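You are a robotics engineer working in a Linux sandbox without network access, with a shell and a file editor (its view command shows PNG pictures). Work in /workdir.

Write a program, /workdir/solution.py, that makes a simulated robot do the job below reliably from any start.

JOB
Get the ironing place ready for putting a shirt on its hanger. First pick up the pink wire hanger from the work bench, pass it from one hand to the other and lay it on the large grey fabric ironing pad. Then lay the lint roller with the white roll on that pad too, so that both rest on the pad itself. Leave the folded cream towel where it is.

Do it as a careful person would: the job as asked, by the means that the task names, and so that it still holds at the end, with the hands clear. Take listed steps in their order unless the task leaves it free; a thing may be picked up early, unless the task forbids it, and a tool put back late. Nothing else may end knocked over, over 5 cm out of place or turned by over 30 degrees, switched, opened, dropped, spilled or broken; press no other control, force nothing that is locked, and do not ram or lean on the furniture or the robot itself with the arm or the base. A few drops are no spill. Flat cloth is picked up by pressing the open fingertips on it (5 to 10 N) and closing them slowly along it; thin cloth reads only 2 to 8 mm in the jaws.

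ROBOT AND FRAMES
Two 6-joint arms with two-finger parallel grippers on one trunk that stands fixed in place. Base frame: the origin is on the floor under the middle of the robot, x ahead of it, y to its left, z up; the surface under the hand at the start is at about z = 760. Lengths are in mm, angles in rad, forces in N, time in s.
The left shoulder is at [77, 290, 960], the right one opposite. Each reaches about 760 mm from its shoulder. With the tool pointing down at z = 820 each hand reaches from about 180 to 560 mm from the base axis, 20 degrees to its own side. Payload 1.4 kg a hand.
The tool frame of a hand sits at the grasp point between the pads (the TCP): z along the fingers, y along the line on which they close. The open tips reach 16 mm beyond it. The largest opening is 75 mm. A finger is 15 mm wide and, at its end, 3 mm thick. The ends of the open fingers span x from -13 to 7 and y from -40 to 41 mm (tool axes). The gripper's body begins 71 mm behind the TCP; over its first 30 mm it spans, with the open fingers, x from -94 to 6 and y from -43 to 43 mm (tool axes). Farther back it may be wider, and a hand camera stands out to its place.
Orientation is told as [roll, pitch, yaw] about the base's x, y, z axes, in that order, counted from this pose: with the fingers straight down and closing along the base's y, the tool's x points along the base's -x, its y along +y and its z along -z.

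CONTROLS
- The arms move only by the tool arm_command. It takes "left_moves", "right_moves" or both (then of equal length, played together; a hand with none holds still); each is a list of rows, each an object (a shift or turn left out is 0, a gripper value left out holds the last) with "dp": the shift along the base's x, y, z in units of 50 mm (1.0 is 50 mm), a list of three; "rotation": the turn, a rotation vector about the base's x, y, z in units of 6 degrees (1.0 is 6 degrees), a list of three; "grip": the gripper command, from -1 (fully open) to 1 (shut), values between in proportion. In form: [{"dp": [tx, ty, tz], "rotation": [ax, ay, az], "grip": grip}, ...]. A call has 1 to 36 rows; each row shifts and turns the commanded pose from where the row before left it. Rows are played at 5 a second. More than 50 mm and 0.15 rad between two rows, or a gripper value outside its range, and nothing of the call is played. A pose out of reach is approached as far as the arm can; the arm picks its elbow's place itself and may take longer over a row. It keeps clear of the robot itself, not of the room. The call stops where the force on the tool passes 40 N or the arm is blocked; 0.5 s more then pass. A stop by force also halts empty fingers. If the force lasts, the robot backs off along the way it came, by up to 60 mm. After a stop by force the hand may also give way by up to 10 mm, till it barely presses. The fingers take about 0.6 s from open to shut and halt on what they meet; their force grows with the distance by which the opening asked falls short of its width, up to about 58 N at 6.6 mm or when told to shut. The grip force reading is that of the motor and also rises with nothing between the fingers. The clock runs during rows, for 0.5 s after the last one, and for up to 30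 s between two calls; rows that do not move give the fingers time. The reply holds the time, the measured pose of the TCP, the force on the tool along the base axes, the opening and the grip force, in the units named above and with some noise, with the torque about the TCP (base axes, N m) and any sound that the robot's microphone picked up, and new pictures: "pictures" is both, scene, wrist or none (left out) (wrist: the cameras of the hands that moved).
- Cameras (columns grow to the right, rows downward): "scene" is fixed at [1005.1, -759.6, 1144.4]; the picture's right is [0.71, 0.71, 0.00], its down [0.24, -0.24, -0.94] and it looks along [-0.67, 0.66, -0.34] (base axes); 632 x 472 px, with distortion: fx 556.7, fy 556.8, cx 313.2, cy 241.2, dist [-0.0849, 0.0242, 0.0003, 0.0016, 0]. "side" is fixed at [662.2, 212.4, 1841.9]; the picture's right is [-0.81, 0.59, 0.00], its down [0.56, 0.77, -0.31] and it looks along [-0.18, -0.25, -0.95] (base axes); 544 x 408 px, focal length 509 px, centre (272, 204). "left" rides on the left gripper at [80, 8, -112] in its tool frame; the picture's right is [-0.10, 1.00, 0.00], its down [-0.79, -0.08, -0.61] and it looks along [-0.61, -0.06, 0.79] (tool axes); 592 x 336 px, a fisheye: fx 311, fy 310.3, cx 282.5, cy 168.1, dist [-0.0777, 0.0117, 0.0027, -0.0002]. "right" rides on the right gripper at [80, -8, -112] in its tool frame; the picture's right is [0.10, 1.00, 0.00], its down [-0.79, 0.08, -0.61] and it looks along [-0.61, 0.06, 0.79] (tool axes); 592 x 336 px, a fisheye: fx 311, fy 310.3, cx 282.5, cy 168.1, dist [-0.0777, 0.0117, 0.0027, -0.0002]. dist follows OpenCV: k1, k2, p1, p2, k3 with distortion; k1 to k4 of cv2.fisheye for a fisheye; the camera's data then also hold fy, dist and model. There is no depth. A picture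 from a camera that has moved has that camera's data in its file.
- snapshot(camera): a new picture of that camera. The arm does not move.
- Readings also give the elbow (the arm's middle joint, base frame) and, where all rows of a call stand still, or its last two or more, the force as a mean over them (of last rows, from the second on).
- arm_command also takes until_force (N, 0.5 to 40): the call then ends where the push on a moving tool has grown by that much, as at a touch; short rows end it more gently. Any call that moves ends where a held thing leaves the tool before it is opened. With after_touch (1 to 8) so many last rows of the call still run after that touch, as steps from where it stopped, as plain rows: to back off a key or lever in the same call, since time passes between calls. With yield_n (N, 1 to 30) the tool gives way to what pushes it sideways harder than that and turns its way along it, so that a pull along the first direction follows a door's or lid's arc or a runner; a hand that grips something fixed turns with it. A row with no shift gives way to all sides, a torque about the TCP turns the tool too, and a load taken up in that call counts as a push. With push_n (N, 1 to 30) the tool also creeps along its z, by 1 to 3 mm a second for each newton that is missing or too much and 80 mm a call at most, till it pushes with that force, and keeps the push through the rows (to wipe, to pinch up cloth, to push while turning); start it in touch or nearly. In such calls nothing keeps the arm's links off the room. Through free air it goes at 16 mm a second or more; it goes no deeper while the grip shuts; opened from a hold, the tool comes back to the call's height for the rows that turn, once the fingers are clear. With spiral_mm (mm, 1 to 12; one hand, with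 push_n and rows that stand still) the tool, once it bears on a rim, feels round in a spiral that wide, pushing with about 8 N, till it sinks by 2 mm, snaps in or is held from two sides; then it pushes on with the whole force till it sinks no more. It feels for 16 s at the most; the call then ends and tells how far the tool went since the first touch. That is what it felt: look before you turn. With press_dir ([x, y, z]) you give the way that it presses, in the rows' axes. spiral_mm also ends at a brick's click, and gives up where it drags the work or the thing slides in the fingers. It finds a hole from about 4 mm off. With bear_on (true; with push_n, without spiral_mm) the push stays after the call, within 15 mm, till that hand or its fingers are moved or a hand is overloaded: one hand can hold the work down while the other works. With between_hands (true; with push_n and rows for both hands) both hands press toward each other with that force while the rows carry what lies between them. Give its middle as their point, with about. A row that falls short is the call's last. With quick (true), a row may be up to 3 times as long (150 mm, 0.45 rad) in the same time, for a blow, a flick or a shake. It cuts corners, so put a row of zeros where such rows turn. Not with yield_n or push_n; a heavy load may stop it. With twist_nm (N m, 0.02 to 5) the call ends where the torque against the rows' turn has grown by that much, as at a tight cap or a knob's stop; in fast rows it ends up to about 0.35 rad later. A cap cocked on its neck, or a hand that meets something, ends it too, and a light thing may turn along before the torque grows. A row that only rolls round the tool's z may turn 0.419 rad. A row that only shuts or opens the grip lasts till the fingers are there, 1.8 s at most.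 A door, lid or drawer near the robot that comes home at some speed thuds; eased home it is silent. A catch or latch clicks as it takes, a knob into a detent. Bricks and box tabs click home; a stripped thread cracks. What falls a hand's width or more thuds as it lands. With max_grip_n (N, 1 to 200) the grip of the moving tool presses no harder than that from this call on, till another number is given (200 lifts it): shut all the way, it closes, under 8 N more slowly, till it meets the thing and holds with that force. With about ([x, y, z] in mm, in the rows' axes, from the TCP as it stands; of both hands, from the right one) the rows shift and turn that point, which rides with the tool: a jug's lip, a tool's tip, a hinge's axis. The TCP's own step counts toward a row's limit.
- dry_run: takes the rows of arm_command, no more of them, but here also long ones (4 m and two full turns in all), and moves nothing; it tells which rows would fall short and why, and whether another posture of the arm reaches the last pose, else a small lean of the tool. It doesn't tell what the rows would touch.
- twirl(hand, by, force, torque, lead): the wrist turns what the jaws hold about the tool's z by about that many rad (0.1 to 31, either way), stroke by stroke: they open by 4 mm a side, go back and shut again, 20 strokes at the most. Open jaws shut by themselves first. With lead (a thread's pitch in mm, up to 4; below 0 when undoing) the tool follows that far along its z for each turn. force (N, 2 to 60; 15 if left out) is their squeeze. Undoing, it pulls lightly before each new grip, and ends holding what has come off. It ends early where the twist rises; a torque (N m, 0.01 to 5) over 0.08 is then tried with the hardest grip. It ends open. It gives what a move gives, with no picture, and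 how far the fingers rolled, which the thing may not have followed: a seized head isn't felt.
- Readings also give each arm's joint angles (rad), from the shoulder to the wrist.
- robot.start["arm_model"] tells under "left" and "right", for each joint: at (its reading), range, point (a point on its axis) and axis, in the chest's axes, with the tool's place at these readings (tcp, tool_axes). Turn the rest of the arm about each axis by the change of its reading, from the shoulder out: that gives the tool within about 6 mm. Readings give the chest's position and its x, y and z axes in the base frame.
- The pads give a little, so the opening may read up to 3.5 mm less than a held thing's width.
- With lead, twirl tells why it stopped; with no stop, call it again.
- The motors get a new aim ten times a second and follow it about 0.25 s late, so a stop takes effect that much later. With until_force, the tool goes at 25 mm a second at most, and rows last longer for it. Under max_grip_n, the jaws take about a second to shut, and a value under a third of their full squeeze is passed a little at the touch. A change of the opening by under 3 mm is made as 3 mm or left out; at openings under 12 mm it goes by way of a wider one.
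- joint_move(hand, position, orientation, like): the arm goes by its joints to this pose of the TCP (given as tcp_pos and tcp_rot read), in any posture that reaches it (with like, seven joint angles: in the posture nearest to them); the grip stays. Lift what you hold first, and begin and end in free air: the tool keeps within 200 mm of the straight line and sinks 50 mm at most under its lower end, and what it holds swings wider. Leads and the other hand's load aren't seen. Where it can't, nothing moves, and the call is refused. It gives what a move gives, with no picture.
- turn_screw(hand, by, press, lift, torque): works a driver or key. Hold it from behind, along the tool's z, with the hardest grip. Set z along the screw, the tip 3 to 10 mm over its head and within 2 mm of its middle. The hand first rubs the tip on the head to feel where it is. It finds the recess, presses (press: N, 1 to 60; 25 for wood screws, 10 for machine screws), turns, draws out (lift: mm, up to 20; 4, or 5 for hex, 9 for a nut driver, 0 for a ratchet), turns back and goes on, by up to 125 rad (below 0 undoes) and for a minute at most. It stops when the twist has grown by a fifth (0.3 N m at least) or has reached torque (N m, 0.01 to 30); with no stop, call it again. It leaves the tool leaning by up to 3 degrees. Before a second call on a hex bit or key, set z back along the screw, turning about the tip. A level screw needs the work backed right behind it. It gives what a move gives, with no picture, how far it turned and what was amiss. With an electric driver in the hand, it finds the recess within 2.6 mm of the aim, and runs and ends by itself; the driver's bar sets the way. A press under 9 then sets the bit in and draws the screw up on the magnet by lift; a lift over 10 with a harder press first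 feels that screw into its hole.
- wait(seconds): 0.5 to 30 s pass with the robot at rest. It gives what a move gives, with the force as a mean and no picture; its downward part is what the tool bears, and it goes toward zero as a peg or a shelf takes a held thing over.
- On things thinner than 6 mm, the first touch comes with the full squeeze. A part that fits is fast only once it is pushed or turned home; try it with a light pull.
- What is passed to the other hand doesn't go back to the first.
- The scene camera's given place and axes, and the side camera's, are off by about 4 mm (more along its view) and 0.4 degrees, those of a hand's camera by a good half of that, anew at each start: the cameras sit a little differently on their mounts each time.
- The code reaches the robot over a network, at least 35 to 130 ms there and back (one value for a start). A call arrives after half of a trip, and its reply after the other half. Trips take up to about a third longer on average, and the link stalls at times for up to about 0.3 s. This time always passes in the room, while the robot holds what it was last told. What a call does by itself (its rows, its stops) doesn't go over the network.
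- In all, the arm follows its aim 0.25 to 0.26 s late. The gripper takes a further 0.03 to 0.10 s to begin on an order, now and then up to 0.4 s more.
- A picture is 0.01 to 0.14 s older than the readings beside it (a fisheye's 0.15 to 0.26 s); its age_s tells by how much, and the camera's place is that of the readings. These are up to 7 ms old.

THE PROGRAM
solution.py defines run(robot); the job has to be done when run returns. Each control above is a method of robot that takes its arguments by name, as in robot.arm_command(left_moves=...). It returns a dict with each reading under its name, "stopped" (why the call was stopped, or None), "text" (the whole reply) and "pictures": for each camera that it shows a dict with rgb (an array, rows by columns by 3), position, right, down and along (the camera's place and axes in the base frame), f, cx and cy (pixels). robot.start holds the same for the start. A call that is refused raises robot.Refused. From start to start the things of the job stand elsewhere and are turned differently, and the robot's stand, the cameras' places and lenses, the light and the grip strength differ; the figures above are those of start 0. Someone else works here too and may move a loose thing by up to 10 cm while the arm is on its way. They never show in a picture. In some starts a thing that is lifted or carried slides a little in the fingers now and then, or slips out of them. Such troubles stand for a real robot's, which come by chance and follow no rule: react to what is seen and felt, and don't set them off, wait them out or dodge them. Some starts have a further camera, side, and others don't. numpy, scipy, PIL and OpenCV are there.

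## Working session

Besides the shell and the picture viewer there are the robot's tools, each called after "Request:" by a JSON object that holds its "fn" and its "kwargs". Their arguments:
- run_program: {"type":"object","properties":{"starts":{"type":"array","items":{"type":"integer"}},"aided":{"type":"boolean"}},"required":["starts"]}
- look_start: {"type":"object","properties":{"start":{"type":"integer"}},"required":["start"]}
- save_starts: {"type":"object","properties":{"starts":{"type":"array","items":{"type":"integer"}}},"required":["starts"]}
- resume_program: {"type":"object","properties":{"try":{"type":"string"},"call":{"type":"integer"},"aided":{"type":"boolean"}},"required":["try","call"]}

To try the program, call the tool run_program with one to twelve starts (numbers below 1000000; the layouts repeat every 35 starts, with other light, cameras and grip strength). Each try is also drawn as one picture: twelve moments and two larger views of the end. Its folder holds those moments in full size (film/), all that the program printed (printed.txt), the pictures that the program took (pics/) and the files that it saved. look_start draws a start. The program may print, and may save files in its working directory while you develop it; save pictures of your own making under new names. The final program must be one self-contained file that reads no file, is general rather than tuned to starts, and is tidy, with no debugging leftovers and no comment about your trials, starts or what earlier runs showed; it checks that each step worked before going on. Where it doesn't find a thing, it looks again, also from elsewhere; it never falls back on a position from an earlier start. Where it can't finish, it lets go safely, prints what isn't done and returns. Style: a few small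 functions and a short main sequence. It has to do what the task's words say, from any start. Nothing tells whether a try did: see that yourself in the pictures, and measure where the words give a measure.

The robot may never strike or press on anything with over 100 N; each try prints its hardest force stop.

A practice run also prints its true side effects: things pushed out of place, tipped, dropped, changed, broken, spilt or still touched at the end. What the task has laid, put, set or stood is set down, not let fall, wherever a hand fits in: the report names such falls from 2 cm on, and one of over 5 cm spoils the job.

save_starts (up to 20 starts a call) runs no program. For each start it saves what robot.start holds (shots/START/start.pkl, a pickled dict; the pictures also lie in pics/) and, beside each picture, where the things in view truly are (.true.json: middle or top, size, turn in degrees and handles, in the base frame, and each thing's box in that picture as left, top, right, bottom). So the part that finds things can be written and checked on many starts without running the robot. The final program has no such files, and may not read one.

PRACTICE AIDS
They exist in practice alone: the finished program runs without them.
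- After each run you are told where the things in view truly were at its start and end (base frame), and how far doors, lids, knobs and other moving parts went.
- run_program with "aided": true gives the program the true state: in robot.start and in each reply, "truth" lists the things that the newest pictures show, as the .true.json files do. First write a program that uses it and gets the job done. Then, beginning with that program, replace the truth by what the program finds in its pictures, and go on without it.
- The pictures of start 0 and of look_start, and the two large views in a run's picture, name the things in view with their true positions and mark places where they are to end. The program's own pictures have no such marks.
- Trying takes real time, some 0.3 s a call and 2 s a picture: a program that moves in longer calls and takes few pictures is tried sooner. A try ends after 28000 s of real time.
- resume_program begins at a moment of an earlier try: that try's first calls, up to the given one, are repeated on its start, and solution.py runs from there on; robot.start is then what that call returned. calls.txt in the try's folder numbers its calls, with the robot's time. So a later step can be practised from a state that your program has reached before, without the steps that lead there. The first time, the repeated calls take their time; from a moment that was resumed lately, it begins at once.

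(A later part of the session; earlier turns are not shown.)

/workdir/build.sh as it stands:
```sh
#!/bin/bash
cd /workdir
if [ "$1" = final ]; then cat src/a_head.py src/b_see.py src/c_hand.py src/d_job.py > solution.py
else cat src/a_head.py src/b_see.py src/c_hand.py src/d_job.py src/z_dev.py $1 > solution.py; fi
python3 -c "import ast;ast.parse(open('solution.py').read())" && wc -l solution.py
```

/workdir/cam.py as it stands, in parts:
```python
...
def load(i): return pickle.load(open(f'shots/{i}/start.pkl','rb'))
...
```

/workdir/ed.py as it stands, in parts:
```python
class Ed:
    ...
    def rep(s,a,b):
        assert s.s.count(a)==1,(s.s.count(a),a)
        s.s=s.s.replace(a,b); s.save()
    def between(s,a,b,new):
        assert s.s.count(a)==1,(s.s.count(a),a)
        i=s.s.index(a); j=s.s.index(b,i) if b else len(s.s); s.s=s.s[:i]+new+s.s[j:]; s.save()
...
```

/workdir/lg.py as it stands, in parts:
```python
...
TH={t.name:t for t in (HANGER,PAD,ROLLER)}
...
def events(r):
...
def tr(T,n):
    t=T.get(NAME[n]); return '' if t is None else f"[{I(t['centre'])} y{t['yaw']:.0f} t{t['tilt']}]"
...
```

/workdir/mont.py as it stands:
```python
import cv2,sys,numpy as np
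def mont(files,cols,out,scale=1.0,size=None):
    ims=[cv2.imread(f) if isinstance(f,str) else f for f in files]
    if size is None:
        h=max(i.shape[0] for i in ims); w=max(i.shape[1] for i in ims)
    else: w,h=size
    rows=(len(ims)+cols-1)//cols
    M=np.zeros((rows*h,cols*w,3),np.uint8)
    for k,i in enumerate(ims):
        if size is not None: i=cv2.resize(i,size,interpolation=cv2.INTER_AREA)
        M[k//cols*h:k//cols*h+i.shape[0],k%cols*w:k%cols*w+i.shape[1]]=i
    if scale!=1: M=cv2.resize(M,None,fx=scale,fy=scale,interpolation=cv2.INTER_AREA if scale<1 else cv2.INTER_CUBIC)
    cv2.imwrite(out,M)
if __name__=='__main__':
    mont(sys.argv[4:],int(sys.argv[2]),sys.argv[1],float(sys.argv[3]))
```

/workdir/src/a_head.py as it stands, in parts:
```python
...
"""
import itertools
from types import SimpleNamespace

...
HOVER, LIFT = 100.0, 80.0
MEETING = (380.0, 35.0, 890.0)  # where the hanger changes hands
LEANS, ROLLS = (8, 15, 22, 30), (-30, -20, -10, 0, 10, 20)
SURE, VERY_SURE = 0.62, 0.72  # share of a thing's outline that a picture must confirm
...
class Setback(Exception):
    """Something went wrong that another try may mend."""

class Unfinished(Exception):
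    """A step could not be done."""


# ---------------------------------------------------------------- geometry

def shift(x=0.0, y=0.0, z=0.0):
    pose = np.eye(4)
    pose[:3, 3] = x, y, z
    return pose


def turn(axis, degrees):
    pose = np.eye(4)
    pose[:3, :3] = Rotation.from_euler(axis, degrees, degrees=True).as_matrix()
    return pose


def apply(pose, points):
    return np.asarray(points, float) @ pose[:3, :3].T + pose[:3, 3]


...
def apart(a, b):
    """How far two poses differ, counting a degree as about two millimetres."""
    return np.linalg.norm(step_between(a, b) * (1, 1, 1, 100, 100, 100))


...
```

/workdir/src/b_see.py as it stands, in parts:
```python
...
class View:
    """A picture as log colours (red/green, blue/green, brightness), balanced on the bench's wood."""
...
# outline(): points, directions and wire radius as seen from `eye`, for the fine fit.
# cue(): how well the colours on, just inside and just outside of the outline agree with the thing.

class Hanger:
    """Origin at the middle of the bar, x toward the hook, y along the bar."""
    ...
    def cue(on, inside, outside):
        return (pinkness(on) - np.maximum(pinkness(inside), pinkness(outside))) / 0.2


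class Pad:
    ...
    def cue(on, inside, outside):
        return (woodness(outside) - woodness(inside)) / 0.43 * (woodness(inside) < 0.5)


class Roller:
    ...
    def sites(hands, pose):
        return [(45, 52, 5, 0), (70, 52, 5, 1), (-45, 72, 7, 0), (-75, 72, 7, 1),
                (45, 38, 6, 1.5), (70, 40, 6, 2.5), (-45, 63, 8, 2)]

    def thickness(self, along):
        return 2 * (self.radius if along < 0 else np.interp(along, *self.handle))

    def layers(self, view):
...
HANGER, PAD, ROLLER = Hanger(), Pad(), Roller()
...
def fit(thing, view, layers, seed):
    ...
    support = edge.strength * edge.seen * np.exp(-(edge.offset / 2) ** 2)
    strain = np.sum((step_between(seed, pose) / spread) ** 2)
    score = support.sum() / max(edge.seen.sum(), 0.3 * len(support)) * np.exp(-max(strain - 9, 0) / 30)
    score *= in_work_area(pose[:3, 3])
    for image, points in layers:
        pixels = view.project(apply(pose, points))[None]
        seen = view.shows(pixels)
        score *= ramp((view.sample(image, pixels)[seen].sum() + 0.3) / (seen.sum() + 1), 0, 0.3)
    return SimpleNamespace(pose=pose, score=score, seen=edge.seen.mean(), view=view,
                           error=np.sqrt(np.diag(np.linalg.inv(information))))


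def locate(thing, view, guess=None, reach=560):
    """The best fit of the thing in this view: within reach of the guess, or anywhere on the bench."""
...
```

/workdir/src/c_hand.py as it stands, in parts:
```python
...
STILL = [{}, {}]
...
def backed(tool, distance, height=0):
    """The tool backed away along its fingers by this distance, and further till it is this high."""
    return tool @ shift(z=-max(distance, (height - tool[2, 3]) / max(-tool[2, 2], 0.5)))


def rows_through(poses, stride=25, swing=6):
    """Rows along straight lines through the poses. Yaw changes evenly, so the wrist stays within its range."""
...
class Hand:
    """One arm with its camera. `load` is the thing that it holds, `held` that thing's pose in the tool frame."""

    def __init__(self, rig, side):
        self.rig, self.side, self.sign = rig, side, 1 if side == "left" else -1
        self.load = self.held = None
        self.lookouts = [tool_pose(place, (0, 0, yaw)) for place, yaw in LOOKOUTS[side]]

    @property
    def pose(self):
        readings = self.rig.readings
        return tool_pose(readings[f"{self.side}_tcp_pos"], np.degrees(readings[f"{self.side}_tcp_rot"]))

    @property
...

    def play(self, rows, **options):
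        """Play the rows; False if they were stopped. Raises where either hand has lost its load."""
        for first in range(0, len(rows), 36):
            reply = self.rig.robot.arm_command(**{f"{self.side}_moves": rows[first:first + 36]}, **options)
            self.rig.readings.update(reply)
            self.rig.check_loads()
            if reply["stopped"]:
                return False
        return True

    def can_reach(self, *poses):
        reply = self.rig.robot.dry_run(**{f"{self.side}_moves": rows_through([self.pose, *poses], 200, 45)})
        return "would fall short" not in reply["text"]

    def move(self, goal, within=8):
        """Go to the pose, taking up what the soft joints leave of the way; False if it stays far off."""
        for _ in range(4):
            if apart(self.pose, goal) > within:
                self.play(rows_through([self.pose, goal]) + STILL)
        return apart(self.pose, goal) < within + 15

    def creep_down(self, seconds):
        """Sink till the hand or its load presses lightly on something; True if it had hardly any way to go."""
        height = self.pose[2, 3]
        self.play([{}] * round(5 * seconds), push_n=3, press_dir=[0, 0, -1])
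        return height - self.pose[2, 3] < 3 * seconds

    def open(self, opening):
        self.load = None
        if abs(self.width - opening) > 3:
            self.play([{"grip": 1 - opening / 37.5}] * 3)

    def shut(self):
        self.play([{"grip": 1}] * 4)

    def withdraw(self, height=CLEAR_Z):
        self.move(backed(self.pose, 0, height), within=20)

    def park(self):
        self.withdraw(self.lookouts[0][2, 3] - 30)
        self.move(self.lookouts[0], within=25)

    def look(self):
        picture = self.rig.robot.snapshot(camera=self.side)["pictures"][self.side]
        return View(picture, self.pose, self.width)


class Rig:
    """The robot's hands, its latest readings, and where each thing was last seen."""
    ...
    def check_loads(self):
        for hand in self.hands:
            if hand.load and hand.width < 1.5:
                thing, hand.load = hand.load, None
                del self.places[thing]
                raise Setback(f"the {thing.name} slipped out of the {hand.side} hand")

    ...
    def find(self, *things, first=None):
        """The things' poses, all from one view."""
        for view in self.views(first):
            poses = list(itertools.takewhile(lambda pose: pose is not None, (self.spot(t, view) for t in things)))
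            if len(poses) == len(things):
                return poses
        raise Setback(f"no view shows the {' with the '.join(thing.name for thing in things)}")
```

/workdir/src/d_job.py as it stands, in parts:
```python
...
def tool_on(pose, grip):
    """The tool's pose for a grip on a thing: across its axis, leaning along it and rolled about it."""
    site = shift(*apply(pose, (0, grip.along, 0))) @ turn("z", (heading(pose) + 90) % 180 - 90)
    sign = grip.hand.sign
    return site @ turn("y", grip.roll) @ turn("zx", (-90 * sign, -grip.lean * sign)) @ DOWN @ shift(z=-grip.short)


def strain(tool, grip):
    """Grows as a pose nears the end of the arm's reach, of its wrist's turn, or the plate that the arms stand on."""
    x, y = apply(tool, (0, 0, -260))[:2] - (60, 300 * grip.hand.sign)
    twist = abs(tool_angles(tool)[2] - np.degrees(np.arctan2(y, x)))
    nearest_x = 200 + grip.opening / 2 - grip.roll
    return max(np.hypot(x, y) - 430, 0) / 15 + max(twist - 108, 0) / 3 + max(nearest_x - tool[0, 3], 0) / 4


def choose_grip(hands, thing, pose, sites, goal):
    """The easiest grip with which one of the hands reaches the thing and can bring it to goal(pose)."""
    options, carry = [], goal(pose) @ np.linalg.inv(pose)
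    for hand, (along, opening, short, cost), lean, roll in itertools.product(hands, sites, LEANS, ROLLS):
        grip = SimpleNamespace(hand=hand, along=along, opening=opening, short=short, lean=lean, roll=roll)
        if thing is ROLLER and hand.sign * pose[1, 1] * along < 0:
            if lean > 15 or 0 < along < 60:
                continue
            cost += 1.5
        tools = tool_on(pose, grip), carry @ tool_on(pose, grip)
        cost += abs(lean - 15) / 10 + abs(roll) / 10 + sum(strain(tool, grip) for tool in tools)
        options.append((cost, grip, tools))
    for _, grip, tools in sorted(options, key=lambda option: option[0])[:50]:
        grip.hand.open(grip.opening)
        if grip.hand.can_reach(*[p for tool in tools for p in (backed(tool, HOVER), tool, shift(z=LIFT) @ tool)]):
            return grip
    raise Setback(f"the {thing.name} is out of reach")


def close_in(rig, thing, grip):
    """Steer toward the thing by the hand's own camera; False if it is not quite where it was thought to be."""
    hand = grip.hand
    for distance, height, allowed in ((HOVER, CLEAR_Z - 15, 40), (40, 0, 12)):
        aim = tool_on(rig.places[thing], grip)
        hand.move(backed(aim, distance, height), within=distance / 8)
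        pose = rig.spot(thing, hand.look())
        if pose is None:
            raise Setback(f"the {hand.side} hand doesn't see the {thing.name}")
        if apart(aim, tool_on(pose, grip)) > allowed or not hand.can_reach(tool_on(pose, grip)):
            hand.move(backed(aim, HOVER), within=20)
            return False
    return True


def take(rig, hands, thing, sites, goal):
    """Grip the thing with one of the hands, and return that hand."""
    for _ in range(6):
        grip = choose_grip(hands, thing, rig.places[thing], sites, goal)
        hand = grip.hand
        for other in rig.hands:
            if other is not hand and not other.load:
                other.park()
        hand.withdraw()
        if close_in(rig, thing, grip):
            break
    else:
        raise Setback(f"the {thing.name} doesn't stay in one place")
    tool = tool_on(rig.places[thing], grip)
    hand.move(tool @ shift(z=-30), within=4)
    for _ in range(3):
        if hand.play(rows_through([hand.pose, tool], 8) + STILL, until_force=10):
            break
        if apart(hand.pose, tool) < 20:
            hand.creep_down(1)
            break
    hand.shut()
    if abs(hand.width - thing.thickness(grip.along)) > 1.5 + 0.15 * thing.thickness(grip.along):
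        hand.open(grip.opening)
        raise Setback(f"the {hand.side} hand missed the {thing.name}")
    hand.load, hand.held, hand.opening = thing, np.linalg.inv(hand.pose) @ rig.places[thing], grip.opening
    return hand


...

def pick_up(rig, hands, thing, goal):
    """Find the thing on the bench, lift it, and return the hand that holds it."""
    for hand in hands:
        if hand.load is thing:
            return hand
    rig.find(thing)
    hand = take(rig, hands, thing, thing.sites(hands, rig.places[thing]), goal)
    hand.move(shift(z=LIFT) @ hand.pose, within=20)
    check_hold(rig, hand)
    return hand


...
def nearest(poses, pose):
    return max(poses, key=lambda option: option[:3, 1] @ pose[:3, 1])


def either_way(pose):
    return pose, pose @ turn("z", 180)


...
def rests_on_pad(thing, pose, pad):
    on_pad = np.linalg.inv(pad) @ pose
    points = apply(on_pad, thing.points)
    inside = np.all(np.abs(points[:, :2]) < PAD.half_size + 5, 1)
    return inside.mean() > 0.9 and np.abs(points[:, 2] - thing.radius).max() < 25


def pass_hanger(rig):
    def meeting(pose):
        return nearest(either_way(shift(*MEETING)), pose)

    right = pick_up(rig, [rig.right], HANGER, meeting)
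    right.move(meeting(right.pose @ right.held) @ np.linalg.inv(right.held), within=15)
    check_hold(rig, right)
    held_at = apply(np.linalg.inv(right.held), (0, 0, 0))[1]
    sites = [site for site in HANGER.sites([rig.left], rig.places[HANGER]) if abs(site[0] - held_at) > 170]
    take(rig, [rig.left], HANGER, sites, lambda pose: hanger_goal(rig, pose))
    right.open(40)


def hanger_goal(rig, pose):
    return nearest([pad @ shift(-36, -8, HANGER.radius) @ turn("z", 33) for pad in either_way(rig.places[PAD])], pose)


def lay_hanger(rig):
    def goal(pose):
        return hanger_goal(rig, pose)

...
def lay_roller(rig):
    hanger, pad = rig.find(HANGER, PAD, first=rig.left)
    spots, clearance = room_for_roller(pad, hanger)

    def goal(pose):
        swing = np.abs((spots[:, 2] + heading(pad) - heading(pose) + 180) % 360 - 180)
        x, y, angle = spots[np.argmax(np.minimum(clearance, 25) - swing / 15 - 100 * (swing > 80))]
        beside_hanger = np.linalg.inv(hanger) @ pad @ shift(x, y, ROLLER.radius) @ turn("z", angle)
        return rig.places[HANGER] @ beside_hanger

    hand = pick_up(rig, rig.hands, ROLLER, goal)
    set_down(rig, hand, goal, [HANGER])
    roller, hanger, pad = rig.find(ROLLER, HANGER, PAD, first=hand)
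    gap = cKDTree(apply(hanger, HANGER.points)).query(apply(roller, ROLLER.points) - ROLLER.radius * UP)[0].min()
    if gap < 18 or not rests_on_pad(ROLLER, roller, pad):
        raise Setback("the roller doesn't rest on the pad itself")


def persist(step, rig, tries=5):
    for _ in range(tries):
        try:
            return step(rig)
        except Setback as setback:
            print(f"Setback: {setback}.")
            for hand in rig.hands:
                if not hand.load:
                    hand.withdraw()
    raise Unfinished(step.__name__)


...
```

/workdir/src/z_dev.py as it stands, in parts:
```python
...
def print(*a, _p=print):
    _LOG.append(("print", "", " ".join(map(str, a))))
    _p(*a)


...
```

```bash
cd /workdir && cat src/z_dev.py && cat lg.py && cat ed.py && ls; ls runs; cat src/x2.py
```

```text
# ---- development log
import pickle as _pickle, sys as _sys, time as _time, traceback as _tb
_LOG = []
_locate, _run, _choose = locate, run, choose_grip


def _where():
    f, names = _sys._getframe(2), []
    while f and f.f_code.co_name != "run":
        if not f.f_code.co_name.startswith(("<", "_")) and f.f_code.co_name not in ("persist", "play"):
            names.append(f.f_code.co_name)
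        f = f.f_back
    return "/".join(names[::-1])


def locate(thing, view, guess=None, reach=560):
    found = _locate(thing, view, guess, reach)
    _LOG.append(("fit", _where(), dict(thing=thing.name, guess=guess, reach=reach, pose=found.pose, score=found.score, seen=found.seen)))
    return found


def choose_grip(*a, **k):
    grip = _choose(*a, **k)
    _LOG.append(("grip", _where(), {n: (v.side if n == "hand" else v) for n, v in vars(grip).items()}))
    return grip


class _Logged:
    def __init__(self, robot):
        self._robot = robot

    def __getattr__(self, name):
        target = getattr(self._robot, name)
        if name in ("start", "Refused"):
            return target

        def call(**k):
            reply = target(**k)
            _LOG.append((name, _where(), reply, k))
            return reply
        return call


def print(*a, _p=print):
    _LOG.append(("print", "", " ".join(map(str, a))))
    _p(*a)


def run(robot):
    _LOG.append(("start", "", robot.start))
    try:
        globals().get("_experiment", _run)(_Logged(robot))
    except BaseException:
        _LOG.append(("print", "", _tb.format_exc()))
        raise
    finally:
        _pickle.dump(_LOG, open("log.pkl", "wb"))
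import sys,pickle,glob,numpy as np,cv2
for f in 'a_head b_see c_hand d_job'.split(): exec(open(f'/workdir/src/{f}.py').read())
from mont import mont
from dev import tpose,draw
np.set_printoptions(precision=1,suppress=True,linewidth=190)
TH={t.name:t for t in (HANGER,PAD,ROLLER)}
NAME={'hanger':'wire hanger','pad':'ironing pad','roller':'lint roller','towel':'folded hand towel'}
def find_run(r): return sorted(glob.glob(f'/workdir/runs/*_start{r}' if str(r).isdigit() else f'/workdir/runs/{r}'))[-1]
def events(r):
    L=pickle.load(open(find_run(r)+'/log.pkl','rb')); T={}; st=None; view=None; n=0
    for e in L:
        kind,where,d=e[:3]
        if kind in('start','arm_command','snapshot','dry_run','wait','joint_move'):
            n+=kind!='start'
            if 'left_width' in d: st=d
            for x in d.get('truth',[]) or []: T[x['name']]=x
            if kind=='snapshot':
                c=e[3]['camera']; p=d['pictures'][c]
                view=(c,p,tool_pose(st[c+'_tcp_pos'],np.degrees(st[c+'_tcp_rot'])),st[c+'_width']) if c in('left','right') else (c,p)
        yield SimpleNamespace(n=n,kind=kind,where=where,d=d,k=e[3] if len(e)>3 else {},st=st,T=dict(T),view=view)
def I(x): return ' '.join(str(int(round(v))) for v in x)
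def tr(T,n):
    t=T.get(NAME[n]); return '' if t is None else f"[{I(t['centre'])} y{t['yaw']:.0f} t{t['tilt']}]"
def show(r,lo=0,hi=999,brief=False):
    for e in events(r):
        if not lo<=e.n<=hi: continue
        d=e.d
        if e.kind=='arm_command' and not brief or e.kind=='arm_command' and (d['stopped'] or 'short' in d['text'] or 'reach' in d['text']):
            h='left' if 'left_moves' in e.k else 'right'
            extra=(d['stopped'] or '')[:70] or ('SHORT '+[l for l in d['text'].split('\n') if 'reach' in l][0][:110] if 'reach' in d['text'] else '')
            print(f"{e.n} {d['t']:.0f}s {e.where.split('/',1)[-1]} {h[0]} n{len(e.k[h+'_moves'])} [{I(d[h+'_tcp_pos'])}|{I(np.degrees(d[h+'_tcp_rot']))}] F[{I(d[h+'_ft_force'])}] w{d[h+'_width']} {extra}")
        elif e.kind=='dry_run' and 'fall short' in d['text'] and not brief: print(e.n,'  dry',d['text'][:130].replace('\n',' '))
        elif e.kind=='fit':
            print(f"{e.n}   {e.where.split('/')[-2]} {e.view[0]} {d['thing']} r{d['reach']} {d['score']:.2f}/{d['seen']:.2f} [{I(d['pose'][:3,3])} h{heading(d['pose']):.0f}]",('d['+I(step_between(d['guess'],d['pose'])*[1,1,1,57,57,57])+']') if d['guess'] is not None else '',tr(e.T,d['thing']))
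        elif e.kind=='grip': print(e.n,'  GRIP',*[f'{k}={v if isinstance(v,str) else round(float(v))}' for k,v in d.items()])
        elif e.kind=='print': print(e.n,'  >>',d)
def pics(r,ns=None,cols=3,out='/workdir/v/a.png',scale=1):
    ims={}
    for e in events(r):
        if e.kind=='snapshot' and (ns is None or e.n in ns): ims[e.n]=(e,{})
        if e.kind=='fit' and e.n in ims: ims[e.n][1][e.d['thing']]=e.d
    L=[draw(View(*e.view[1:]),[(TH[k],f['pose']) for k,f in F.items()],f"{r} #{n} {e.view[0]} "+' '.join(f"{k} {f['score']:.2f}" for k,f in F.items())) for n,(e,F) in ims.items()]
    if out: mont(L,cols,out,scale,size=(592,336) if len({i.shape for i in L})>1 else None)
    return L
if __name__=='__main__':
    a=sys.argv
    if a[1]=='p': pics(a[2],[int(x) for x in a[3:]] or None,cols=3 if len(a)>3 else 4,scale=1 if len(a)>3 else .75)
    else: show(a[2],*[int(x) for x in a[3:]],brief=a[1]=='b')
class Ed:
    def __init__(s,f): s.f=f; s.s=open(f).read()
    def rep(s,a,b):
        assert s.s.count(a)==1,(s.s.count(a),a)
        s.s=s.s.replace(a,b); s.save()
    def between(s,a,b,new):
        assert s.s.count(a)==1,(s.s.count(a),a)
        i=s.s.index(a); j=s.s.index(b,i) if b else len(s.s); s.s=s.s[:i]+new+s.s[j:]; s.save()
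    def save(s): open(s.f,'w').write(s.s)
build.sh
cam.py
dev.py
ed.py
ev.pkl
ev.py
evs.py
exp1.py
kin.py
lg.py
mkset.py
mont.py
pics
runs
set.pkl
sheet.py
shots
solution.py
src
start0
summ.py
t1.py
t2.py
t3.py
t4.py
t5.py
t6.py
t7.py
t8.py
v
003_start1
004_start0
004_start17
004_start3
004_start9
005_start3
006_start3
007_start12
007_start30
008_start0
009_start0
010_start0
011_start36
011_start37
011_start38
011_start40
011_start44
011_start53
012_start53
013_start37
013_start38
013_start40
013_start41
013_start42
013_start50
013_start53
013_start57

def _experiment(robot):
    import re
    rig=Rig(robot); out={}
    for hand in rig.hands: hand.park()
    for hand in rig.hands:
        for opening in (38,62):
            hand.open(opening)
            for y in ((-260,-190,-100) if hand.sign<0 else (-240,-140)):
                for lean in (-10,0,10,20,30) if hand.sign<0 else (10,20,30):
                    for roll in (0,10,20,30,40):
                        g=SimpleNamespace(hand=hand,along=0,lean=lean,roll=roll,short=8)
                        a,b=tool_on(shift(270,y,786),g),tool_on(shift(150,y,786),g)
                        rows=rows_through([hand.pose,shift(z=80)@a,a],200,45); n=len(rows)
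                        t=robot._robot.dry_run(**{hand.side+'_moves':rows+rows_through([a,b],200,45)})['text']
                        m=re.search(r'\(row (\d+): (.*?); short by ([\d.]+)',t)
                        out[hand.side,opening,y,lean,roll]=150 if not m else 150+float(m[3]) if int(m[1])>n else -1
    _pickle.dump(out,open('map.pkl','wb'))
```

```bash
cd /workdir && ls runs/013_start42 runs/013_start42/film | head -40; cat runs/013_start42/printed.txt; cat runs/013_start38/printed.txt; python3 lg.py s 42 55 200 | cut -c1-200
```

```text
runs/013_start42:
calls.txt
film
film.png
log.pkl
pics
printed.txt
solution.py

runs/013_start42/film:
00_0s.png
01_14s.png
02_24s.png
03_29s.png
04_44s.png
05_56s.png
06_67s.png
07_79s.png
08_86s.png
09_92s.png
10_105s.png
11_114s.png
Setback: the roller slipped out of the left hand.
Setback: the roller slipped out of the left hand.
Setback: the roller is out of reach.
Setback: the roller is out of reach.
Setback: the roller is out of reach.
Setback: the roller is out of reach.
Not done: lay_roller
55 72s pick_up/take l n6 [270 -121 801|0 -15 -88] F[0 2 1] w51.7 
56 73s pick_up/take/shut l n4 [270 -120 799|0 -14 -88] F[1 1 2] w29.7 
57 75s pick_up/move l n6 [268 -119 868|-1 -14 -88] F[-1 2 -3] w0.0 stopped in row 5 (left hand): the held thing left the tool; the comman
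57   >> Setback: the roller slipped out of the left hand.
58 76s move l n3 [266 -111 880|-1 -12 -88] F[1 0 -2] w0.0 
59   find left hanger r45 0.00/0.00 [390 180 777 h33] d[0 0 0 0 0 0] [464 227 776 y124 t90]
59   find left hanger r140 0.00/0.00 [390 180 777 h33] d[0 0 0 0 0 0] [464 227 776 y124 t90]
59   find left hanger r560 0.54/1.00 [728 -546 765 h71]  [464 227 776 y124 t90]
60   find side hanger r45 0.99/1.00 [385 178 771 h34] d[-6 -2 -6 -1 1 0] [464 227 776 y124 t90]
60   find side pad r45 0.98/1.00 [417 181 772 h-0] d[-6 -4 -2 0 0 0] [420 180 767 y90 t0]
61   find side roller r560 0.45/1.00 [229 -200 786 h-132]  [268 -162 786 y-89 t0]
62   find scene roller r560 0.74/1.00 [263 -153 784 h-0]  [268 -162 786 y-89 t0]
63 82s pick_up/take/choose_grip/choose_grip/open l n3 [267 -112 883|-1 -12 -88] F[0 -1 -2] w51.9 
64   GRIP hand=left along=45 opening=52 short=5 lean=15 roll=0
65 84s pick_up/take/close_in/move l n4 [264 -83 890|1 -15 -91] F[3 -5 0] w51.9 
66   close_in left roller r45 0.83/0.95 [271 -160 798 h1] d[8 -7 14 -1 0 1] [268 -162 786 y-89 t0]
68 86s pick_up/take/close_in/move l n5 [271 -101 848|0 -16 -90] F[-3 5 0] w51.9 
69 87s pick_up/take/close_in/move l n3 [271 -105 840|0 -15 -89] F[-3 6 -1] w51.9 
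70   close_in left roller r45 0.85/1.00 [268 -163 796 h0] d[-3 -2 -2 0 0 0] [268 -162 786 y-89 t0]
72 88s pick_up/take/move l n3 [269 -110 833|0 -15 -89] F[-1 4 0] w51.9 
73 90s pick_up/take/move l n3 [268 -110 830|0 -15 -89] F[0 1 2] w51.9 
74 92s pick_up/take l n6 [265 -115 800|0 -15 -90] F[-1 2 2] w51.9 
75 93s pick_up/take/shut l n4 [265 -115 799|0 -15 -90] F[-2 5 1] w29.5 
76 95s pick_up/move l n6 [262 -107 862|-1 -12 -89] F[0 0 -3] w29.5 
77   pick_up left roller r45 0.87/0.33 [263 -154 857 h-0] d[-2 0 -1 0 0 -1] [264 -154 846 y-89 t3]
78 99s set_down/move l n14 [314 167 889|2 -14 -63] F[2 -2 -2] w29.5 
79   set_down left roller r45 0.80/0.35 [338 124 884 h28] d[1 -1 -1 -1 -1 1] [338 120 880 y-62 t1]
79   set_down left hanger r45 0.99/0.60 [391 177 780 h33] d[6 -1 9 0 -1 0] [464 227 776 y124 t90]
80 101s set_down/move l n5 [317 173 844|2 -14 -64] F[1 -1 1] w29.5 
81 102s set_down/move l n3 [318 174 837|2 -13 -64] F[-2 0 0] w29.5 
82 105s set_down/creep_down l n12 [322 172 810|3 -14 -64] F[-2 1 2] w29.5 
83 106s set_down/creep_down l n5 [322 171 808|3 -14 -64] F[-1 0 4] w29.5 
84 108s set_down/open l n3 [322 171 808|3 -14 -64] F[0 0 1] w51.5 
85 110s set_down/withdraw/move l n7 [304 195 911|2 -13 -64] F[0 -1 -1] w51.5 
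86   find left roller r45 0.84/0.99 [348 132 807 h26] d[2 4 4 1 1 0] [347 124 800 y-63 t0]
86   find left hanger r45 0.99/0.52 [392 178 780 h33] d[0 2 0 0 0 0] [464 227 776 y124 t90]
86   find left pad r45 0.89/0.46 [424 183 777 h-0] d[7 2 5 0 -1 0] [420 180 767 y90 t0]
87 112s withdraw/move l n5 [296 206 960|2 -13 -64] F[-1 0 -1] w51.5 
88 114s move l n7 [233 277 994|0 -1 -90] F[3 -2 1] w51.5 
```

```bash
cd /workdir && cat dev.py; python3 - <<'E'
import glob,json
for s in range(35):
    f=glob.glob(f'shots/{s}/**/*scene.true.json',recursive=True)
    if not f: continue
    T=json.load(open(f[0]))
    if isinstance(T,dict): T=T.get('things',T)
    D={t['name']:t for t in T}
    print(s,*[f"{n[-6:]} {[round(v) for v in D[n]['centre']]} {D[n]['yaw']:.0f}" for n in ('lint roller','wire hanger','folded hand towel','ironing pad') if n in D], 'side' if glob.glob(f'shots/{s}/**/*side.png',recursive=True) else '')
print([t['name'] for t in T])
E
```

```text
import sys,pickle,glob,json,time,numpy as np,cv2
exec(open('/workdir/src/a_head.py').read()); exec(open('/workdir/src/b_see.py').read())
from cam import load,truth
from mont import mont
np.set_printoptions(precision=1,suppress=True,linewidth=170)
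DOWN=np.diag([-1.,1,-1,1])
def toolpose(st,h): return shift(*st[h+'_tcp_pos'])@turn('xyz',np.degrees(st[h+'_tcp_rot']))@DOWN
def mkview(st,c,p):
    return View(p,toolpose(st,c),st[c+'_width']) if c in('left','right') else View(p)
def tpose(thing,T):
    t=T[{'hanger':'wire hanger','pad':'ironing pad','roller':'lint roller'}[thing.name]]
    c=np.array(t['centre'])
    if thing.name=='hanger': return shift(*c)@turn('z',t['yaw']-90)@shift(-91.5)
    if thing.name=='pad': return shift(*c)@shift(z=7)@turn('z',t['yaw']-90)
    a=np.array(t['handles'][0])-c; y=t['yaw']-90
    if np.array([-np.sin(np.radians(y)),np.cos(np.radians(y))])@a[:2]<0: y+=180
    return shift(*c)@turn('z',y)
def draw(view,fits,txt='',sc=1):
    im=cv2.resize(view.camera['rgb'][:,:,::-1].copy(),None,fx=sc,fy=sc,interpolation=cv2.INTER_CUBIC)
    for thing,pose in fits:
        e=trace(thing,view,pose,4); px=view.project(apply(pose,e.points))
        for p,s,v,o in zip(px,e.strength,e.seen,e.offset):
            if np.abs(p).max()<2000: cv2.circle(im,tuple(np.round((p*sc+(sc-1)/2)*16).astype(int).tolist()),16,(0,255,0) if v and s*np.exp(-(o/2)**2)>.5 else (0,0,255) if v else (255,100,0),-1,cv2.LINE_AA,4)
    cv2.putText(im,txt,(5,15),0,0.5,(0,255,255),1,cv2.LINE_AA)
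    return im
def logviews(run):
    L=pickle.load(open(f'/workdir/runs/{run}/log.pkl','rb')); T={}
    for t,s in L:
        if 'left_width' in s: st=s
        for x in s.get('truth',[]) or []: T[x['name']]=x
        for c,p in s.get('pictures',{}).items(): yield t,c,mkview(st,c,p),dict(T)
0 roller [401, -156, 786] 90 hanger [634, -200, 818] 90  towel [545, -191, 787] 90 ng pad [520, 230, 767] 90 side
1 roller [299, -80, 786] 90 hanger [584, -150, 818] 90  towel [495, -141, 787] 90 ng pad [470, 280, 767] 90 side
2 roller [269, -117, 786] -97 hanger [534, -150, 818] 90  towel [445, -141, 787] 90 ng pad [420, 280, 767] 90 side
3 roller [207, -111, 786] -81 hanger [484, -100, 818] 90  towel [395, -91, 787] 90 ng pad [370, 330, 767] 90 side
4 roller [277, -58, 786] -81 hanger [534, -150, 818] 90  towel [445, -141, 787] 90 ng pad [420, 280, 767] 90 side
5 roller [221, -182, 786] 80 hanger [484, -200, 818] 90  towel [395, -191, 787] 90 ng pad [370, 230, 767] 90 side
6 roller [392, -125, 786] -94 hanger [634, -200, 818] 90  towel [545, -191, 787] 90 ng pad [520, 230, 767] 90 side
7 roller [272, -168, 786] -87 hanger [534, -250, 818] 90  towel [445, -241, 787] 90 ng pad [420, 180, 767] 90 side
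8 roller [266, -83, 786] 85 hanger [534, -200, 818] 90  towel [445, -191, 787] 90 ng pad [420, 230, 767] 90 side
9 roller [266, -254, 786] 78 hanger [534, -250, 818] 90  towel [445, -241, 787] 90 ng pad [420, 180, 767] 90 side
10 roller [249, -61, 786] -96 hanger [534, -150, 818] 90  towel [445, -141, 787] 90 ng pad [420, 280, 767] 90 side
11 roller [280, -122, 786] -85 hanger [534, -150, 818] 90  towel [445, -141, 787] 90 ng pad [420, 280, 767] 90 side
12 roller [335, -89, 786] -95 hanger [584, -150, 818] 90  towel [495, -141, 787] 90 ng pad [470, 280, 767] 90 side
13 roller [241, -15, 786] 91 hanger [484, -100, 818] 90  towel [395, -91, 787] 90 ng pad [370, 330, 767] 90 side
14 roller [307, -140, 786] 84 hanger [584, -200, 818] 90  towel [495, -191, 787] 90 ng pad [470, 230, 767] 90 side
15 roller [368, -180, 786] -106 hanger [634, -200, 818] 90  towel [545, -191, 787] 90 ng pad [520, 230, 767] 90 side
16 roller [339, 6, 786] -79 hanger [584, -100, 818] 90  towel [495, -91, 787] 90 ng pad [470, 330, 767] 90 side
17 roller [222, -159, 786] -74 hanger [484, -250, 818] 90  towel [395, -241, 787] 90 ng pad [370, 180, 767] 90 side
18 roller [207, -185, 786] 91 hanger [484, -250, 818] 90  towel [395, -241, 787] 90 ng pad [370, 180, 767] 90 side
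19 roller [300, -215, 786] 91 hanger [534, -250, 818] 90  towel [445, -241, 787] 90 ng pad [420, 180, 767] 90 side
20 roller [306, -179, 786] -96 hanger [584, -250, 818] 90  towel [495, -241, 787] 90 ng pad [470, 180, 767] 90 side
21 roller [304, -96, 786] 90 hanger [584, -100, 818] 90  towel [495, -91, 787] 90 ng pad [470, 330, 767] 90 side
22 roller [235, -209, 786] 80 hanger [484, -250, 818] 90  towel [395, -241, 787] 90 ng pad [370, 180, 767] 90 side
23 roller [268, -147, 786] 94 hanger [534, -250, 818] 90  towel [445, -241, 787] 90 ng pad [420, 180, 767] 90 side
24 roller [213, -117, 786] 79 hanger [484, -200, 818] 90  towel [395, -191, 787] 90 ng pad [370, 230, 767] 90 side
25 roller [221, -69, 786] -86 hanger [484, -150, 818] 90  towel [395, -141, 787] 90 ng pad [370, 280, 767] 90 side
26 roller [266, -20, 786] 98 hanger [534, -100, 818] 90  towel [445, -91, 787] 90 ng pad [420, 330, 767] 90 side
27 roller [265, -189, 786] -76 hanger [534, -200, 818] 90  towel [445, -191, 787] 90 ng pad [420, 230, 767] 90 side
28 roller [250, -166, 786] 84 hanger [534, -200, 818] 90  towel [445, -191, 787] 90 ng pad [420, 230, 767] 90 side
29 roller [248, -199, 786] 90 hanger [534, -250, 818] 90  towel [445, -241, 787] 90 ng pad [420, 180, 767] 90 side
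30 roller [355, -55, 786] 92 hanger [584, -150, 818] 90  towel [495, -141, 787] 90 ng pad [470, 280, 767] 90 side
31 roller [271, -202, 786] 108 hanger [534, -250, 818] 90  towel [445, -241, 787] 90 ng pad [420, 180, 767] 90 side
32 roller [239, -32, 786] -89 hanger [484, -150, 818] 90  towel [395, -141, 787] 90 ng pad [370, 280, 767] 90 side
33 roller [328, -84, 786] 83 hanger [584, -200, 818] 90  towel [495, -191, 787] 90 ng pad [470, 230, 767] 90 side
34 roller [224, -204, 786] 93 hanger [484, -250, 818] 90  towel [395, -241, 787] 90 ng pad [370, 180, 767] 90 side
['wire hanger', 'ironing pad', 'lint roller', 'folded hand towel', 'iron cord']
```

```bash
cd /workdir && cp -r src src_v1 && python3 - <<'E'
from ed import Ed
a=Ed('src/a_head.py')
a.rep('''import itertools
''','''import contextlib
import itertools
''')
a.rep('''class Unfinished(Exception):
    """A step could not be done."""


''','')
b=Ed('src/b_see.py')
b.between('''        return [(45, 52, 5, 0), (70, 52, 5, 1)''','''
    def thickness(self, along):
        return 2 *''','''        return [(-40, 72, 0, 0), (-70, 72, 0, 1), (-40, 63, 0, 2), (35, 48, -1, 7), (35, 38, -1, 8), (70, 40, -1, 10)]
''')
b.rep('''    return SimpleNamespace(pose=pose, score=score, seen=edge.seen.mean(), view=view,
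                           error=np.sqrt(np.diag(np.linalg.inv(information))))''','''    return SimpleNamespace(pose=pose, score=score, seen=edge.seen.mean())''')
b.rep('''# cue(): how well the colours on, just inside and just outside of the outline agree with the thing.
''','''# cue(): how well the colours on, just inside and just outside of the outline agree with the thing.
# sites(): where to grip it, as (place along its y, opening, how far the TCP stays short of it, cost).
''')
c=Ed('src/c_hand.py')
c.between('''    def play(self, rows''','''    def can_reach''','''    def send(self, rows, **options):
        reply = self.rig.robot.arm_command(**{f"{self.side}_moves": rows}, **options)
        self.rig.readings.update(reply)
        return not reply["stopped"]

    def play(self, rows, **options):
        """Play the rows; False if they were stopped. Raises where either hand has lost its load."""
        played = all(self.send(rows[first:first + 36], **options) for first in range(0, len(rows), 36))
        self.rig.check_loads()
        return played

''')
c.rep('''        self.play([{}] * round(5 * seconds), push_n=3''','''        self.play([{}] * max(round(5 * seconds), 1), push_n=3''')
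c.rep('''        self.play([{"grip": 1}] * 4)
''','''        self.send([{"grip": 1}] * 4)
''')
c.rep('''    """One arm with its camera. `load` is the thing that it holds, `held` that thing's pose in the tool frame."""''',
'''    """One arm with its camera.

    `load` is the thing that it holds, `held` that thing's pose in the tool frame, `source` the tool's pose where it
    took the thing and `opening` the jaws' opening before that. `doubt` grows with each grip that came to nothing.
    """''')
c.rep('''        self.load = self.held = None
''','''        self.load = self.held = self.source = self.opening = None
        self.doubt = 0
''')
c.rep('''    def look(self):''','''    def put_back(self):
        """Lower the load where it was taken till it bears, and let go."""
        self.move(shift(z=LIFT) @ self.source, within=20)
        any(self.creep_down(1.5) for _ in range(14))
        self.open(self.opening)

    def look(self):''')
d=Ed('src/d_job.py')
d.between('''def choose_grip(''','''def close_in''','''def choose_grip(hands, thing, pose, sites, goal):
    """The easiest grip with which one of the hands reaches the thing and can bring it to goal(pose)."""
    options, carry = [], goal(pose) @ np.linalg.inv(pose)
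    for hand, (along, opening, short, cost), lean, roll in itertools.product(hands, sites, LEANS, ROLLS):
        short += abs(roll) * thing.thickness(along) / 110  # keeps the lower finger of a rolled hand off the bench
        grip = SimpleNamespace(hand=hand, along=along, opening=opening, short=short, lean=lean, roll=roll)
        if thing is ROLLER and along > 0 > hand.sign * pose[1, 1] and (lean > 15 or along < 60):
            continue  # the fingers would lean on the roll
        tools = tool_on(pose, grip), carry @ tool_on(pose, grip)
        cost += hand.doubt + abs(lean - 15) / 10 + abs(roll) / 10 + sum(strain(tool, grip) for tool in tools)
        options.append((cost, grip, tools))
    for _, grip, tools in sorted(options, key=lambda option: option[0])[:60]:
        grip.hand.open(grip.opening)
        if grip.hand.can_reach(*[p for tool in tools for p in (backed(tool, HOVER), tool, shift(z=LIFT) @ tool)]):
            return grip
    raise Setback(f"the {thing.name} is out of reach")


''')
d.between('''def take(''','''def pick_up''','''def straddle(hand, tool):
    """Bring the open fingers slowly round the thing, as deep as the tool's pose or till their tips touch down."""
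    hand.move(tool @ shift(z=-30), within=4)
    for _ in range(3):
        if hand.play(rows_through([hand.pose, tool], 8) + STILL, until_force=10) or apart(hand.pose, tool) < 20:
            break
    missing = hand.pose[2, 3] - tool[2, 3]
    if missing > 2.5:
        hand.creep_down(min(missing / 12, 1))


def take(rig, hands, thing, sites, goal):
    """Grip the thing with one of the hands, and return that hand."""
    for _ in range(6):
        grip = choose_grip(hands, thing, rig.places[thing], sites, goal)
        hand = grip.hand
        for other in rig.hands:
            if other is not hand and not other.load:
                other.park()
        hand.withdraw()
        if close_in(rig, thing, grip):
            break
    else:
        raise Setback(f"the {thing.name} doesn't stay in one place")
    straddle(hand, tool_on(rig.places[thing], grip))
    hand.shut()
    if abs(hand.width - thing.thickness(grip.along)) > 1.5 + 0.15 * thing.thickness(grip.along):
        hand.open(grip.opening)
        raise Setback(f"the {hand.side} hand missed the {thing.name}")
    hand.load, hand.held = thing, np.linalg.inv(hand.pose) @ rig.places[thing]
    hand.source, hand.opening = hand.pose, grip.opening
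    return hand


def check_hold(rig, hand):
    """Look how the load sits in the fingers now, where it may have slid or swung, and return the view."""
    view = hand.look()
    for swing in (0, -12, 12, -24, 24):
        found = locate(hand.load, view, hand.pose @ turn("y", swing) @ hand.held, 45)
        if found.score > SURE:
            hand.held = np.linalg.inv(hand.pose) @ found.pose
            break
    rig.places[hand.load] = hand.pose @ hand.held
    return view


''')
d.between('''def pass_hanger(''','''def hanger_goal''','''def pass_hanger(rig):
    def meeting(pose):
        return nearest(either_way(shift(*MEETING)), pose)

    if not rig.left.load:
        rig.find(PAD)
        right = pick_up(rig, [rig.right], HANGER, meeting)
        right.move(meeting(right.pose @ right.held) @ np.linalg.inv(right.held), within=15)
        check_hold(rig, right)
        held_at = apply(np.linalg.inv(right.held), (0, 0, 0))[1]
        sites = [site for site in HANGER.sites([rig.left], rig.places[HANGER]) if abs(site[0] - held_at) > 170]
        take(rig, [rig.left], HANGER, sites, lambda pose: hanger_goal(rig, pose))
    rig.right.open(40)


''')
d.rep('''    hanger, pad = rig.find(HANGER, PAD, first=rig.left)
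    spots, clearance''','''    hanger, pad = rig.find(HANGER, PAD, first=rig.left)
    if not rests_on_pad(HANGER, hanger, pad) and not any(hand.load for hand in rig.hands):
        lay_hanger(rig)
        hanger, pad = rig.places[HANGER], rig.places[PAD]
    spots, clearance''')
d.rep('''    if gap < 18 or not rests_on_pad(ROLLER, roller, pad):
        raise Setback("the roller doesn't rest on the pad itself")''','''    if gap < 18 or not rests_on_pad(ROLLER, roller, pad) or not rests_on_pad(HANGER, hanger, pad):
        raise Setback("the roller and the hanger don't both rest on the pad itself")''')
d.between('''def persist(''',None,'''def persist(step, rig, tries=6):
    """Try the step till it works. After every second setback, and so after the last, loads are put back."""
    for attempt in range(tries):
        try:
            step(rig)
            return True
        except (Setback, rig.robot.Refused) as setback:
            print(f"Setback: {setback}.")
        for hand in rig.hands:
            with contextlib.suppress(Setback):
                if hand.load and attempt % 2:
                    hand.put_back()
                if not hand.load:
                    hand.withdraw()
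    return False


def run(robot):
    rig = Rig(robot)
    to_do = [(pass_hanger, "pass the hanger from one hand to the other"),
             (lay_hanger, "lay the hanger on the pad"),
             (lay_roller, "lay the lint roller on the pad")]
    while to_do and persist(to_do[0][0], rig):
        del to_do[0]
    for hand in rig.hands:
        hand.park()
    print("Not done: " + "; ".join(words for _, words in to_do) if to_do else "Done.")
''')
E
cat > t9.py <<'E'
from lg import *
import sys
for r in sys.argv[1:]:
    seen=set()
    for e in events(r):
        if e.kind=='fit' and e.d['thing']=='roller' and 'check_hold' in e.where and e.n not in seen:
            seen.add(e.n); v=View(*e.view[1:]); tool=e.view[2]; held=np.linalg.inv(tool)@e.d['guess']; out=[]
            for s in (0,-12,12,-24,24):
                f=locate(ROLLER,v,tool@turn('y',s)@held,45); out.append(f"{f.score:.2f}/{np.degrees(np.arcsin(f.pose[2,1])):.0f}")
            print(r,e.n,out,tr(e.T,'roller'))
E
OMP_NUM_THREADS=1 python3 t9.py 013_start37 013_start38 013_start41 013_start40 013_start53
cat > t10.py <<'E'
from lg import *
import os
for r in sorted(os.listdir('runs')):
    if r<'010': continue
    last={}
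    for e in events(r):
        if e.kind=='fit' and e.d['thing']=='roller' and 'close_in' in e.where and e.d['score']>.6:
            last[e.view[0]]=e.d['pose'][:3,3]-e.T['lint roller']['centre'],e.T['lint roller']['centre']
    print(r,last)
E
python3 t10.py
```

```text
013_start37 66 ['0.53/-0', '0.39/-11', '0.88/12', '0.33/-24', '0.40/24'] [281 -215 855 y-100 t9]
013_start37 69 ['0.34/3', '0.34/-9', '0.96/15', '0.41/-22', '0.58/25'] [339 222 861 y-65 t15]
013_start38 64 ['0.48/4', '0.34/-8', '0.57/14', '0.16/-17', '0.63/21'] [202 -100 832 y-83 t24]
013_start41 61 ['0.32/1', '0.28/-10', '0.53/12', '0.18/-22', '0.95/19'] [387 -113 824 y-89 t22]
013_start41 63 ['0.35/-4', '0.43/-10', '0.39/7', '0.43/-26', '0.72/24'] [437 175 845 y-56 t28]
013_start40 64 ['0.77/1', '0.45/12', '0.50/-11', '0.45/21', '0.59/-20'] [220 -183 863 y78 t2]
013_start40 67 ['0.81/2', '0.50/13', '0.54/-10', '0.45/25', '0.49/-21'] [303 156 879 y117 t1]
013_start53 71 ['0.77/-2', '0.52/7', '0.44/-13', '0.37/20', '0.34/-24'] [210 -183 847 y89 t2]
013_start53 74 ['0.83/1', '0.54/9', '0.45/-13', '0.44/24', '0.46/-20'] [303 110 881 y118 t2]
010_start0 {}
011_start36 {'left': (array([-4.9, -7.1,  4.6]), [299.0, -80.0, 786.0])}
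011_start37 {'left': (array([  3.6, -10.3,   3.4]), [269.0, -117.0, 786.0])}
011_start38 {}
011_start40 {'left': (array([ -5.6, -12.1,   6.3]), [221.0, -182.0, 786.0])}
011_start44 {'right': (array([ 0.1,  4.4, -2.1]), [266.0, -254.0, 786.0])}
011_start53 {'left': (array([-10.7, -23.2,  -5.6]), [207.0, -185.0, 786.0])}
012_start53 {}
013_start37 {'left': (array([-0.8, -7.4,  7.4]), [280.0, -216.0, 786.0])}
013_start38 {'left': (array([-3.4,  8.8, -2.9]), [187.0, 142.0, 786.0])}
013_start40 {'left': (array([ -4.9, -11.5,   6.7]), [221.0, -182.0, 786.0])}
013_start41 {'left': (array([-9.5, -8.1, 12.7]), [392.0, -125.0, 786.0])}
013_start42 {'left': (array([-0.4, -0.5, 10.4]), [268.0, -162.0, 786.0])}
013_start50 {'left': (array([ -7.5, -13.2,   9.2]), [368.0, -180.0, 786.0])}
013_start53 {'left': (array([-1.2,  4.3,  8.9]), [207.0, -185.0, 786.0])}
013_start57 {'right': (array([-6. , -2.2,  2. ]), [235.0, -209.0, 786.0])}
```

```bash
cd /workdir && python3 - <<'E'
from ed import Ed
c=Ed('src/c_hand.py')
c.rep(''' before that. `doubt` grows with each grip that came to nothing.''',''' before that. `tried` lists the grips that it has set out for.''')
c.rep('''        self.doubt = 0
''','''        self.tried = []
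''')
d=Ed('src/d_job.py')
d.rep('''        cost += hand.doubt + abs(lean - 15) / 10 + abs(roll) / 10 + sum(strain(tool, grip) for tool in tools)
''','''        cost += abs(lean - 15) / 10 + abs(roll) / 10 + sum(strain(tool, grip) for tool in tools)
        cost += sum(1.5 + (place == along) for other, place in hand.tried if other is thing)
''')
d.rep('''        hand = grip.hand
        for other in rig.hands:''','''        hand = grip.hand
        hand.tried.append((thing, grip.along))
        for other in rig.hands:''')
d.between('''    for swing in (0, -12''','''    rig.places[hand.load]''','''    swung = [hand.pose @ turn("y", angle) @ hand.held for angle in (0, -9, 9, -18, 18, -27, 27)]
    found = max((locate(hand.load, view, pose, 30) for pose in swung), key=lambda found: found.score)
    if found.score > SURE:
        hand.held = np.linalg.inv(hand.pose) @ found.pose
''')
E
cat > t9.py <<'E'
from lg import *
import sys,time
for r in sys.argv[1:]:
    seen=set()
    for e in events(r):
        if e.kind=='fit' and 'check_hold' in e.where and e.n not in seen:
            seen.add(e.n); v=View(*e.view[1:]); tool=e.view[2]; held=np.linalg.inv(tool)@e.d['guess']; out=[]; t=time.process_time()
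            for s in (0,-9,9,-18,18,-27,27):
                f=locate(TH[e.d['thing']],v,tool@turn('y',s)@held,30); out.append(f"{f.score:.2f}/{np.degrees(np.arcsin(f.pose[2,1])):.0f}")
            print(r,e.n,e.d['thing'],*out,tr(e.T,e.d['thing']),f"{time.process_time()-t:.1f}s")
E
OMP_NUM_THREADS=1 python3 t9.py 013_start37 013_start38 013_start41 013_start40 013_start53
```

```text
013_start37 16 hanger 0.90/2 0.90/2 0.90/2 0.58/16 0.49/-9 0.43/26 0.46/-12 [532 -149 881 y91 t92] 1.0s
013_start37 18 hanger 0.94/-0 0.94/-0 0.94/-0 0.51/15 0.51/-13 0.44/24 0.46/-23 [474 22 888 y86 t90] 1.1s
013_start37 36 hanger 0.96/1 0.96/1 0.96/1 0.96/1 0.96/1 0.45/-19 0.48/23 [458 325 846 y123 t92] 1.0s
013_start37 66 roller 0.51/0 0.45/-8 0.97/7 0.32/-18 0.63/17 0.36/-25 0.32/27 [281 -215 855 y-100 t9] 1.2s
013_start37 69 roller 0.55/5 0.32/-7 0.72/10 0.30/-14 0.95/18 0.25/-22 0.39/28 [339 222 861 y-65 t15] 1.2s
013_start38 16 hanger 0.94/-1 0.94/-1 0.94/-1 0.57/13 0.48/-14 0.38/23 0.48/-18 [478 -100 887 y90 t92] 1.0s
013_start38 18 hanger 0.94/0 0.94/0 0.56/-7 0.48/15 0.50/-13 0.42/24 0.48/-17 [470 34 896 y90 t89] 1.0s
013_start38 34 hanger 0.96/1 0.96/1 0.96/1 0.96/1 0.61/5 0.46/-18 0.41/25 [416 376 855 y120 t90] 1.1s
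013_start38 64 roller 0.48/4 0.33/-5 0.57/14 0.31/-13 0.57/17 0.51/-19 0.57/27 [202 -100 832 y-83 t24] 1.1s
013_start41 17 hanger 0.88/-1 0.88/-1 0.88/-1 0.66/10 0.50/-13 0.43/23 0.48/-17 [632 -197 876 y90 t92] 1.0s
013_start41 19 hanger 0.95/-1 0.95/-1 0.95/-1 0.47/16 0.50/-13 0.40/23 0.49/-15 [471 32 895 y91 t92] 1.0s
013_start41 36 hanger 0.96/-0 0.96/-0 0.96/-0 0.96/-0 0.96/-0 0.45/-21 0.48/22 [556 274 848 y127 t94] 1.1s
013_start41 61 roller 0.32/1 0.31/-8 0.53/10 0.24/-15 0.95/19 0.19/-26 0.56/27 [387 -113 824 y-89 t22] 1.3s
013_start41 63 roller 0.47/-2 0.44/-9 0.40/5 0.51/-20 0.41/16 0.49/-29 0.80/25 [437 175 845 y-56 t28] 1.2s
013_start40 16 hanger 0.90/-1 0.90/-1 0.89/-1 0.57/10 0.47/-15 0.41/21 0.46/-19 [479 -198 886 y90 t92] 1.0s
013_start40 18 hanger 0.89/0 0.89/0 0.89/0 0.46/16 0.48/-12 0.40/24 0.49/-13 [470 32 890 y93 t91] 1.0s
013_start40 35 hanger 0.96/1 0.96/1 0.96/1 0.96/1 0.96/1 0.44/-20 0.40/22 [407 277 848 y122 t91] 1.0s
013_start40 64 roller 0.77/1 0.60/8 0.63/-5 0.43/16 0.52/-15 0.36/27 0.45/-24 [220 -183 863 y78 t2] 1.2s
013_start40 67 roller 0.81/2 0.53/11 0.81/2 0.49/20 0.62/-16 0.39/28 0.49/-21 [303 156 879 y117 t1] 1.1s
013_start53 19 hanger 0.92/2 0.91/3 0.92/2 0.60/14 0.49/-9 0.45/26 0.48/-13 [483 -249 885 y90 t92] 1.0s
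013_start53 21 hanger 0.94/0 0.94/0 0.94/0 0.51/16 0.81/-3 0.45/25 0.49/-14 [460 49 904 y95 t86] 0.9s
013_start53 37 hanger 0.97/1 0.97/1 0.97/1 0.97/1 0.97/1 0.46/-21 0.47/22 [408 218 848 y121 t91] 0.9s
013_start53 71 roller 0.77/-2 0.61/3 0.75/-2 0.45/16 0.42/-16 0.48/24 0.39/-28 [210 -183 847 y89 t2] 1.2s
013_start53 74 roller 0.83/1 0.65/3 0.82/0 0.48/18 0.41/-15 0.47/25 0.37/-24 [303 110 881 y118 t2] 1.2s
```

```bash
cd /workdir && ./build.sh
```

```text
875 solution.py
```

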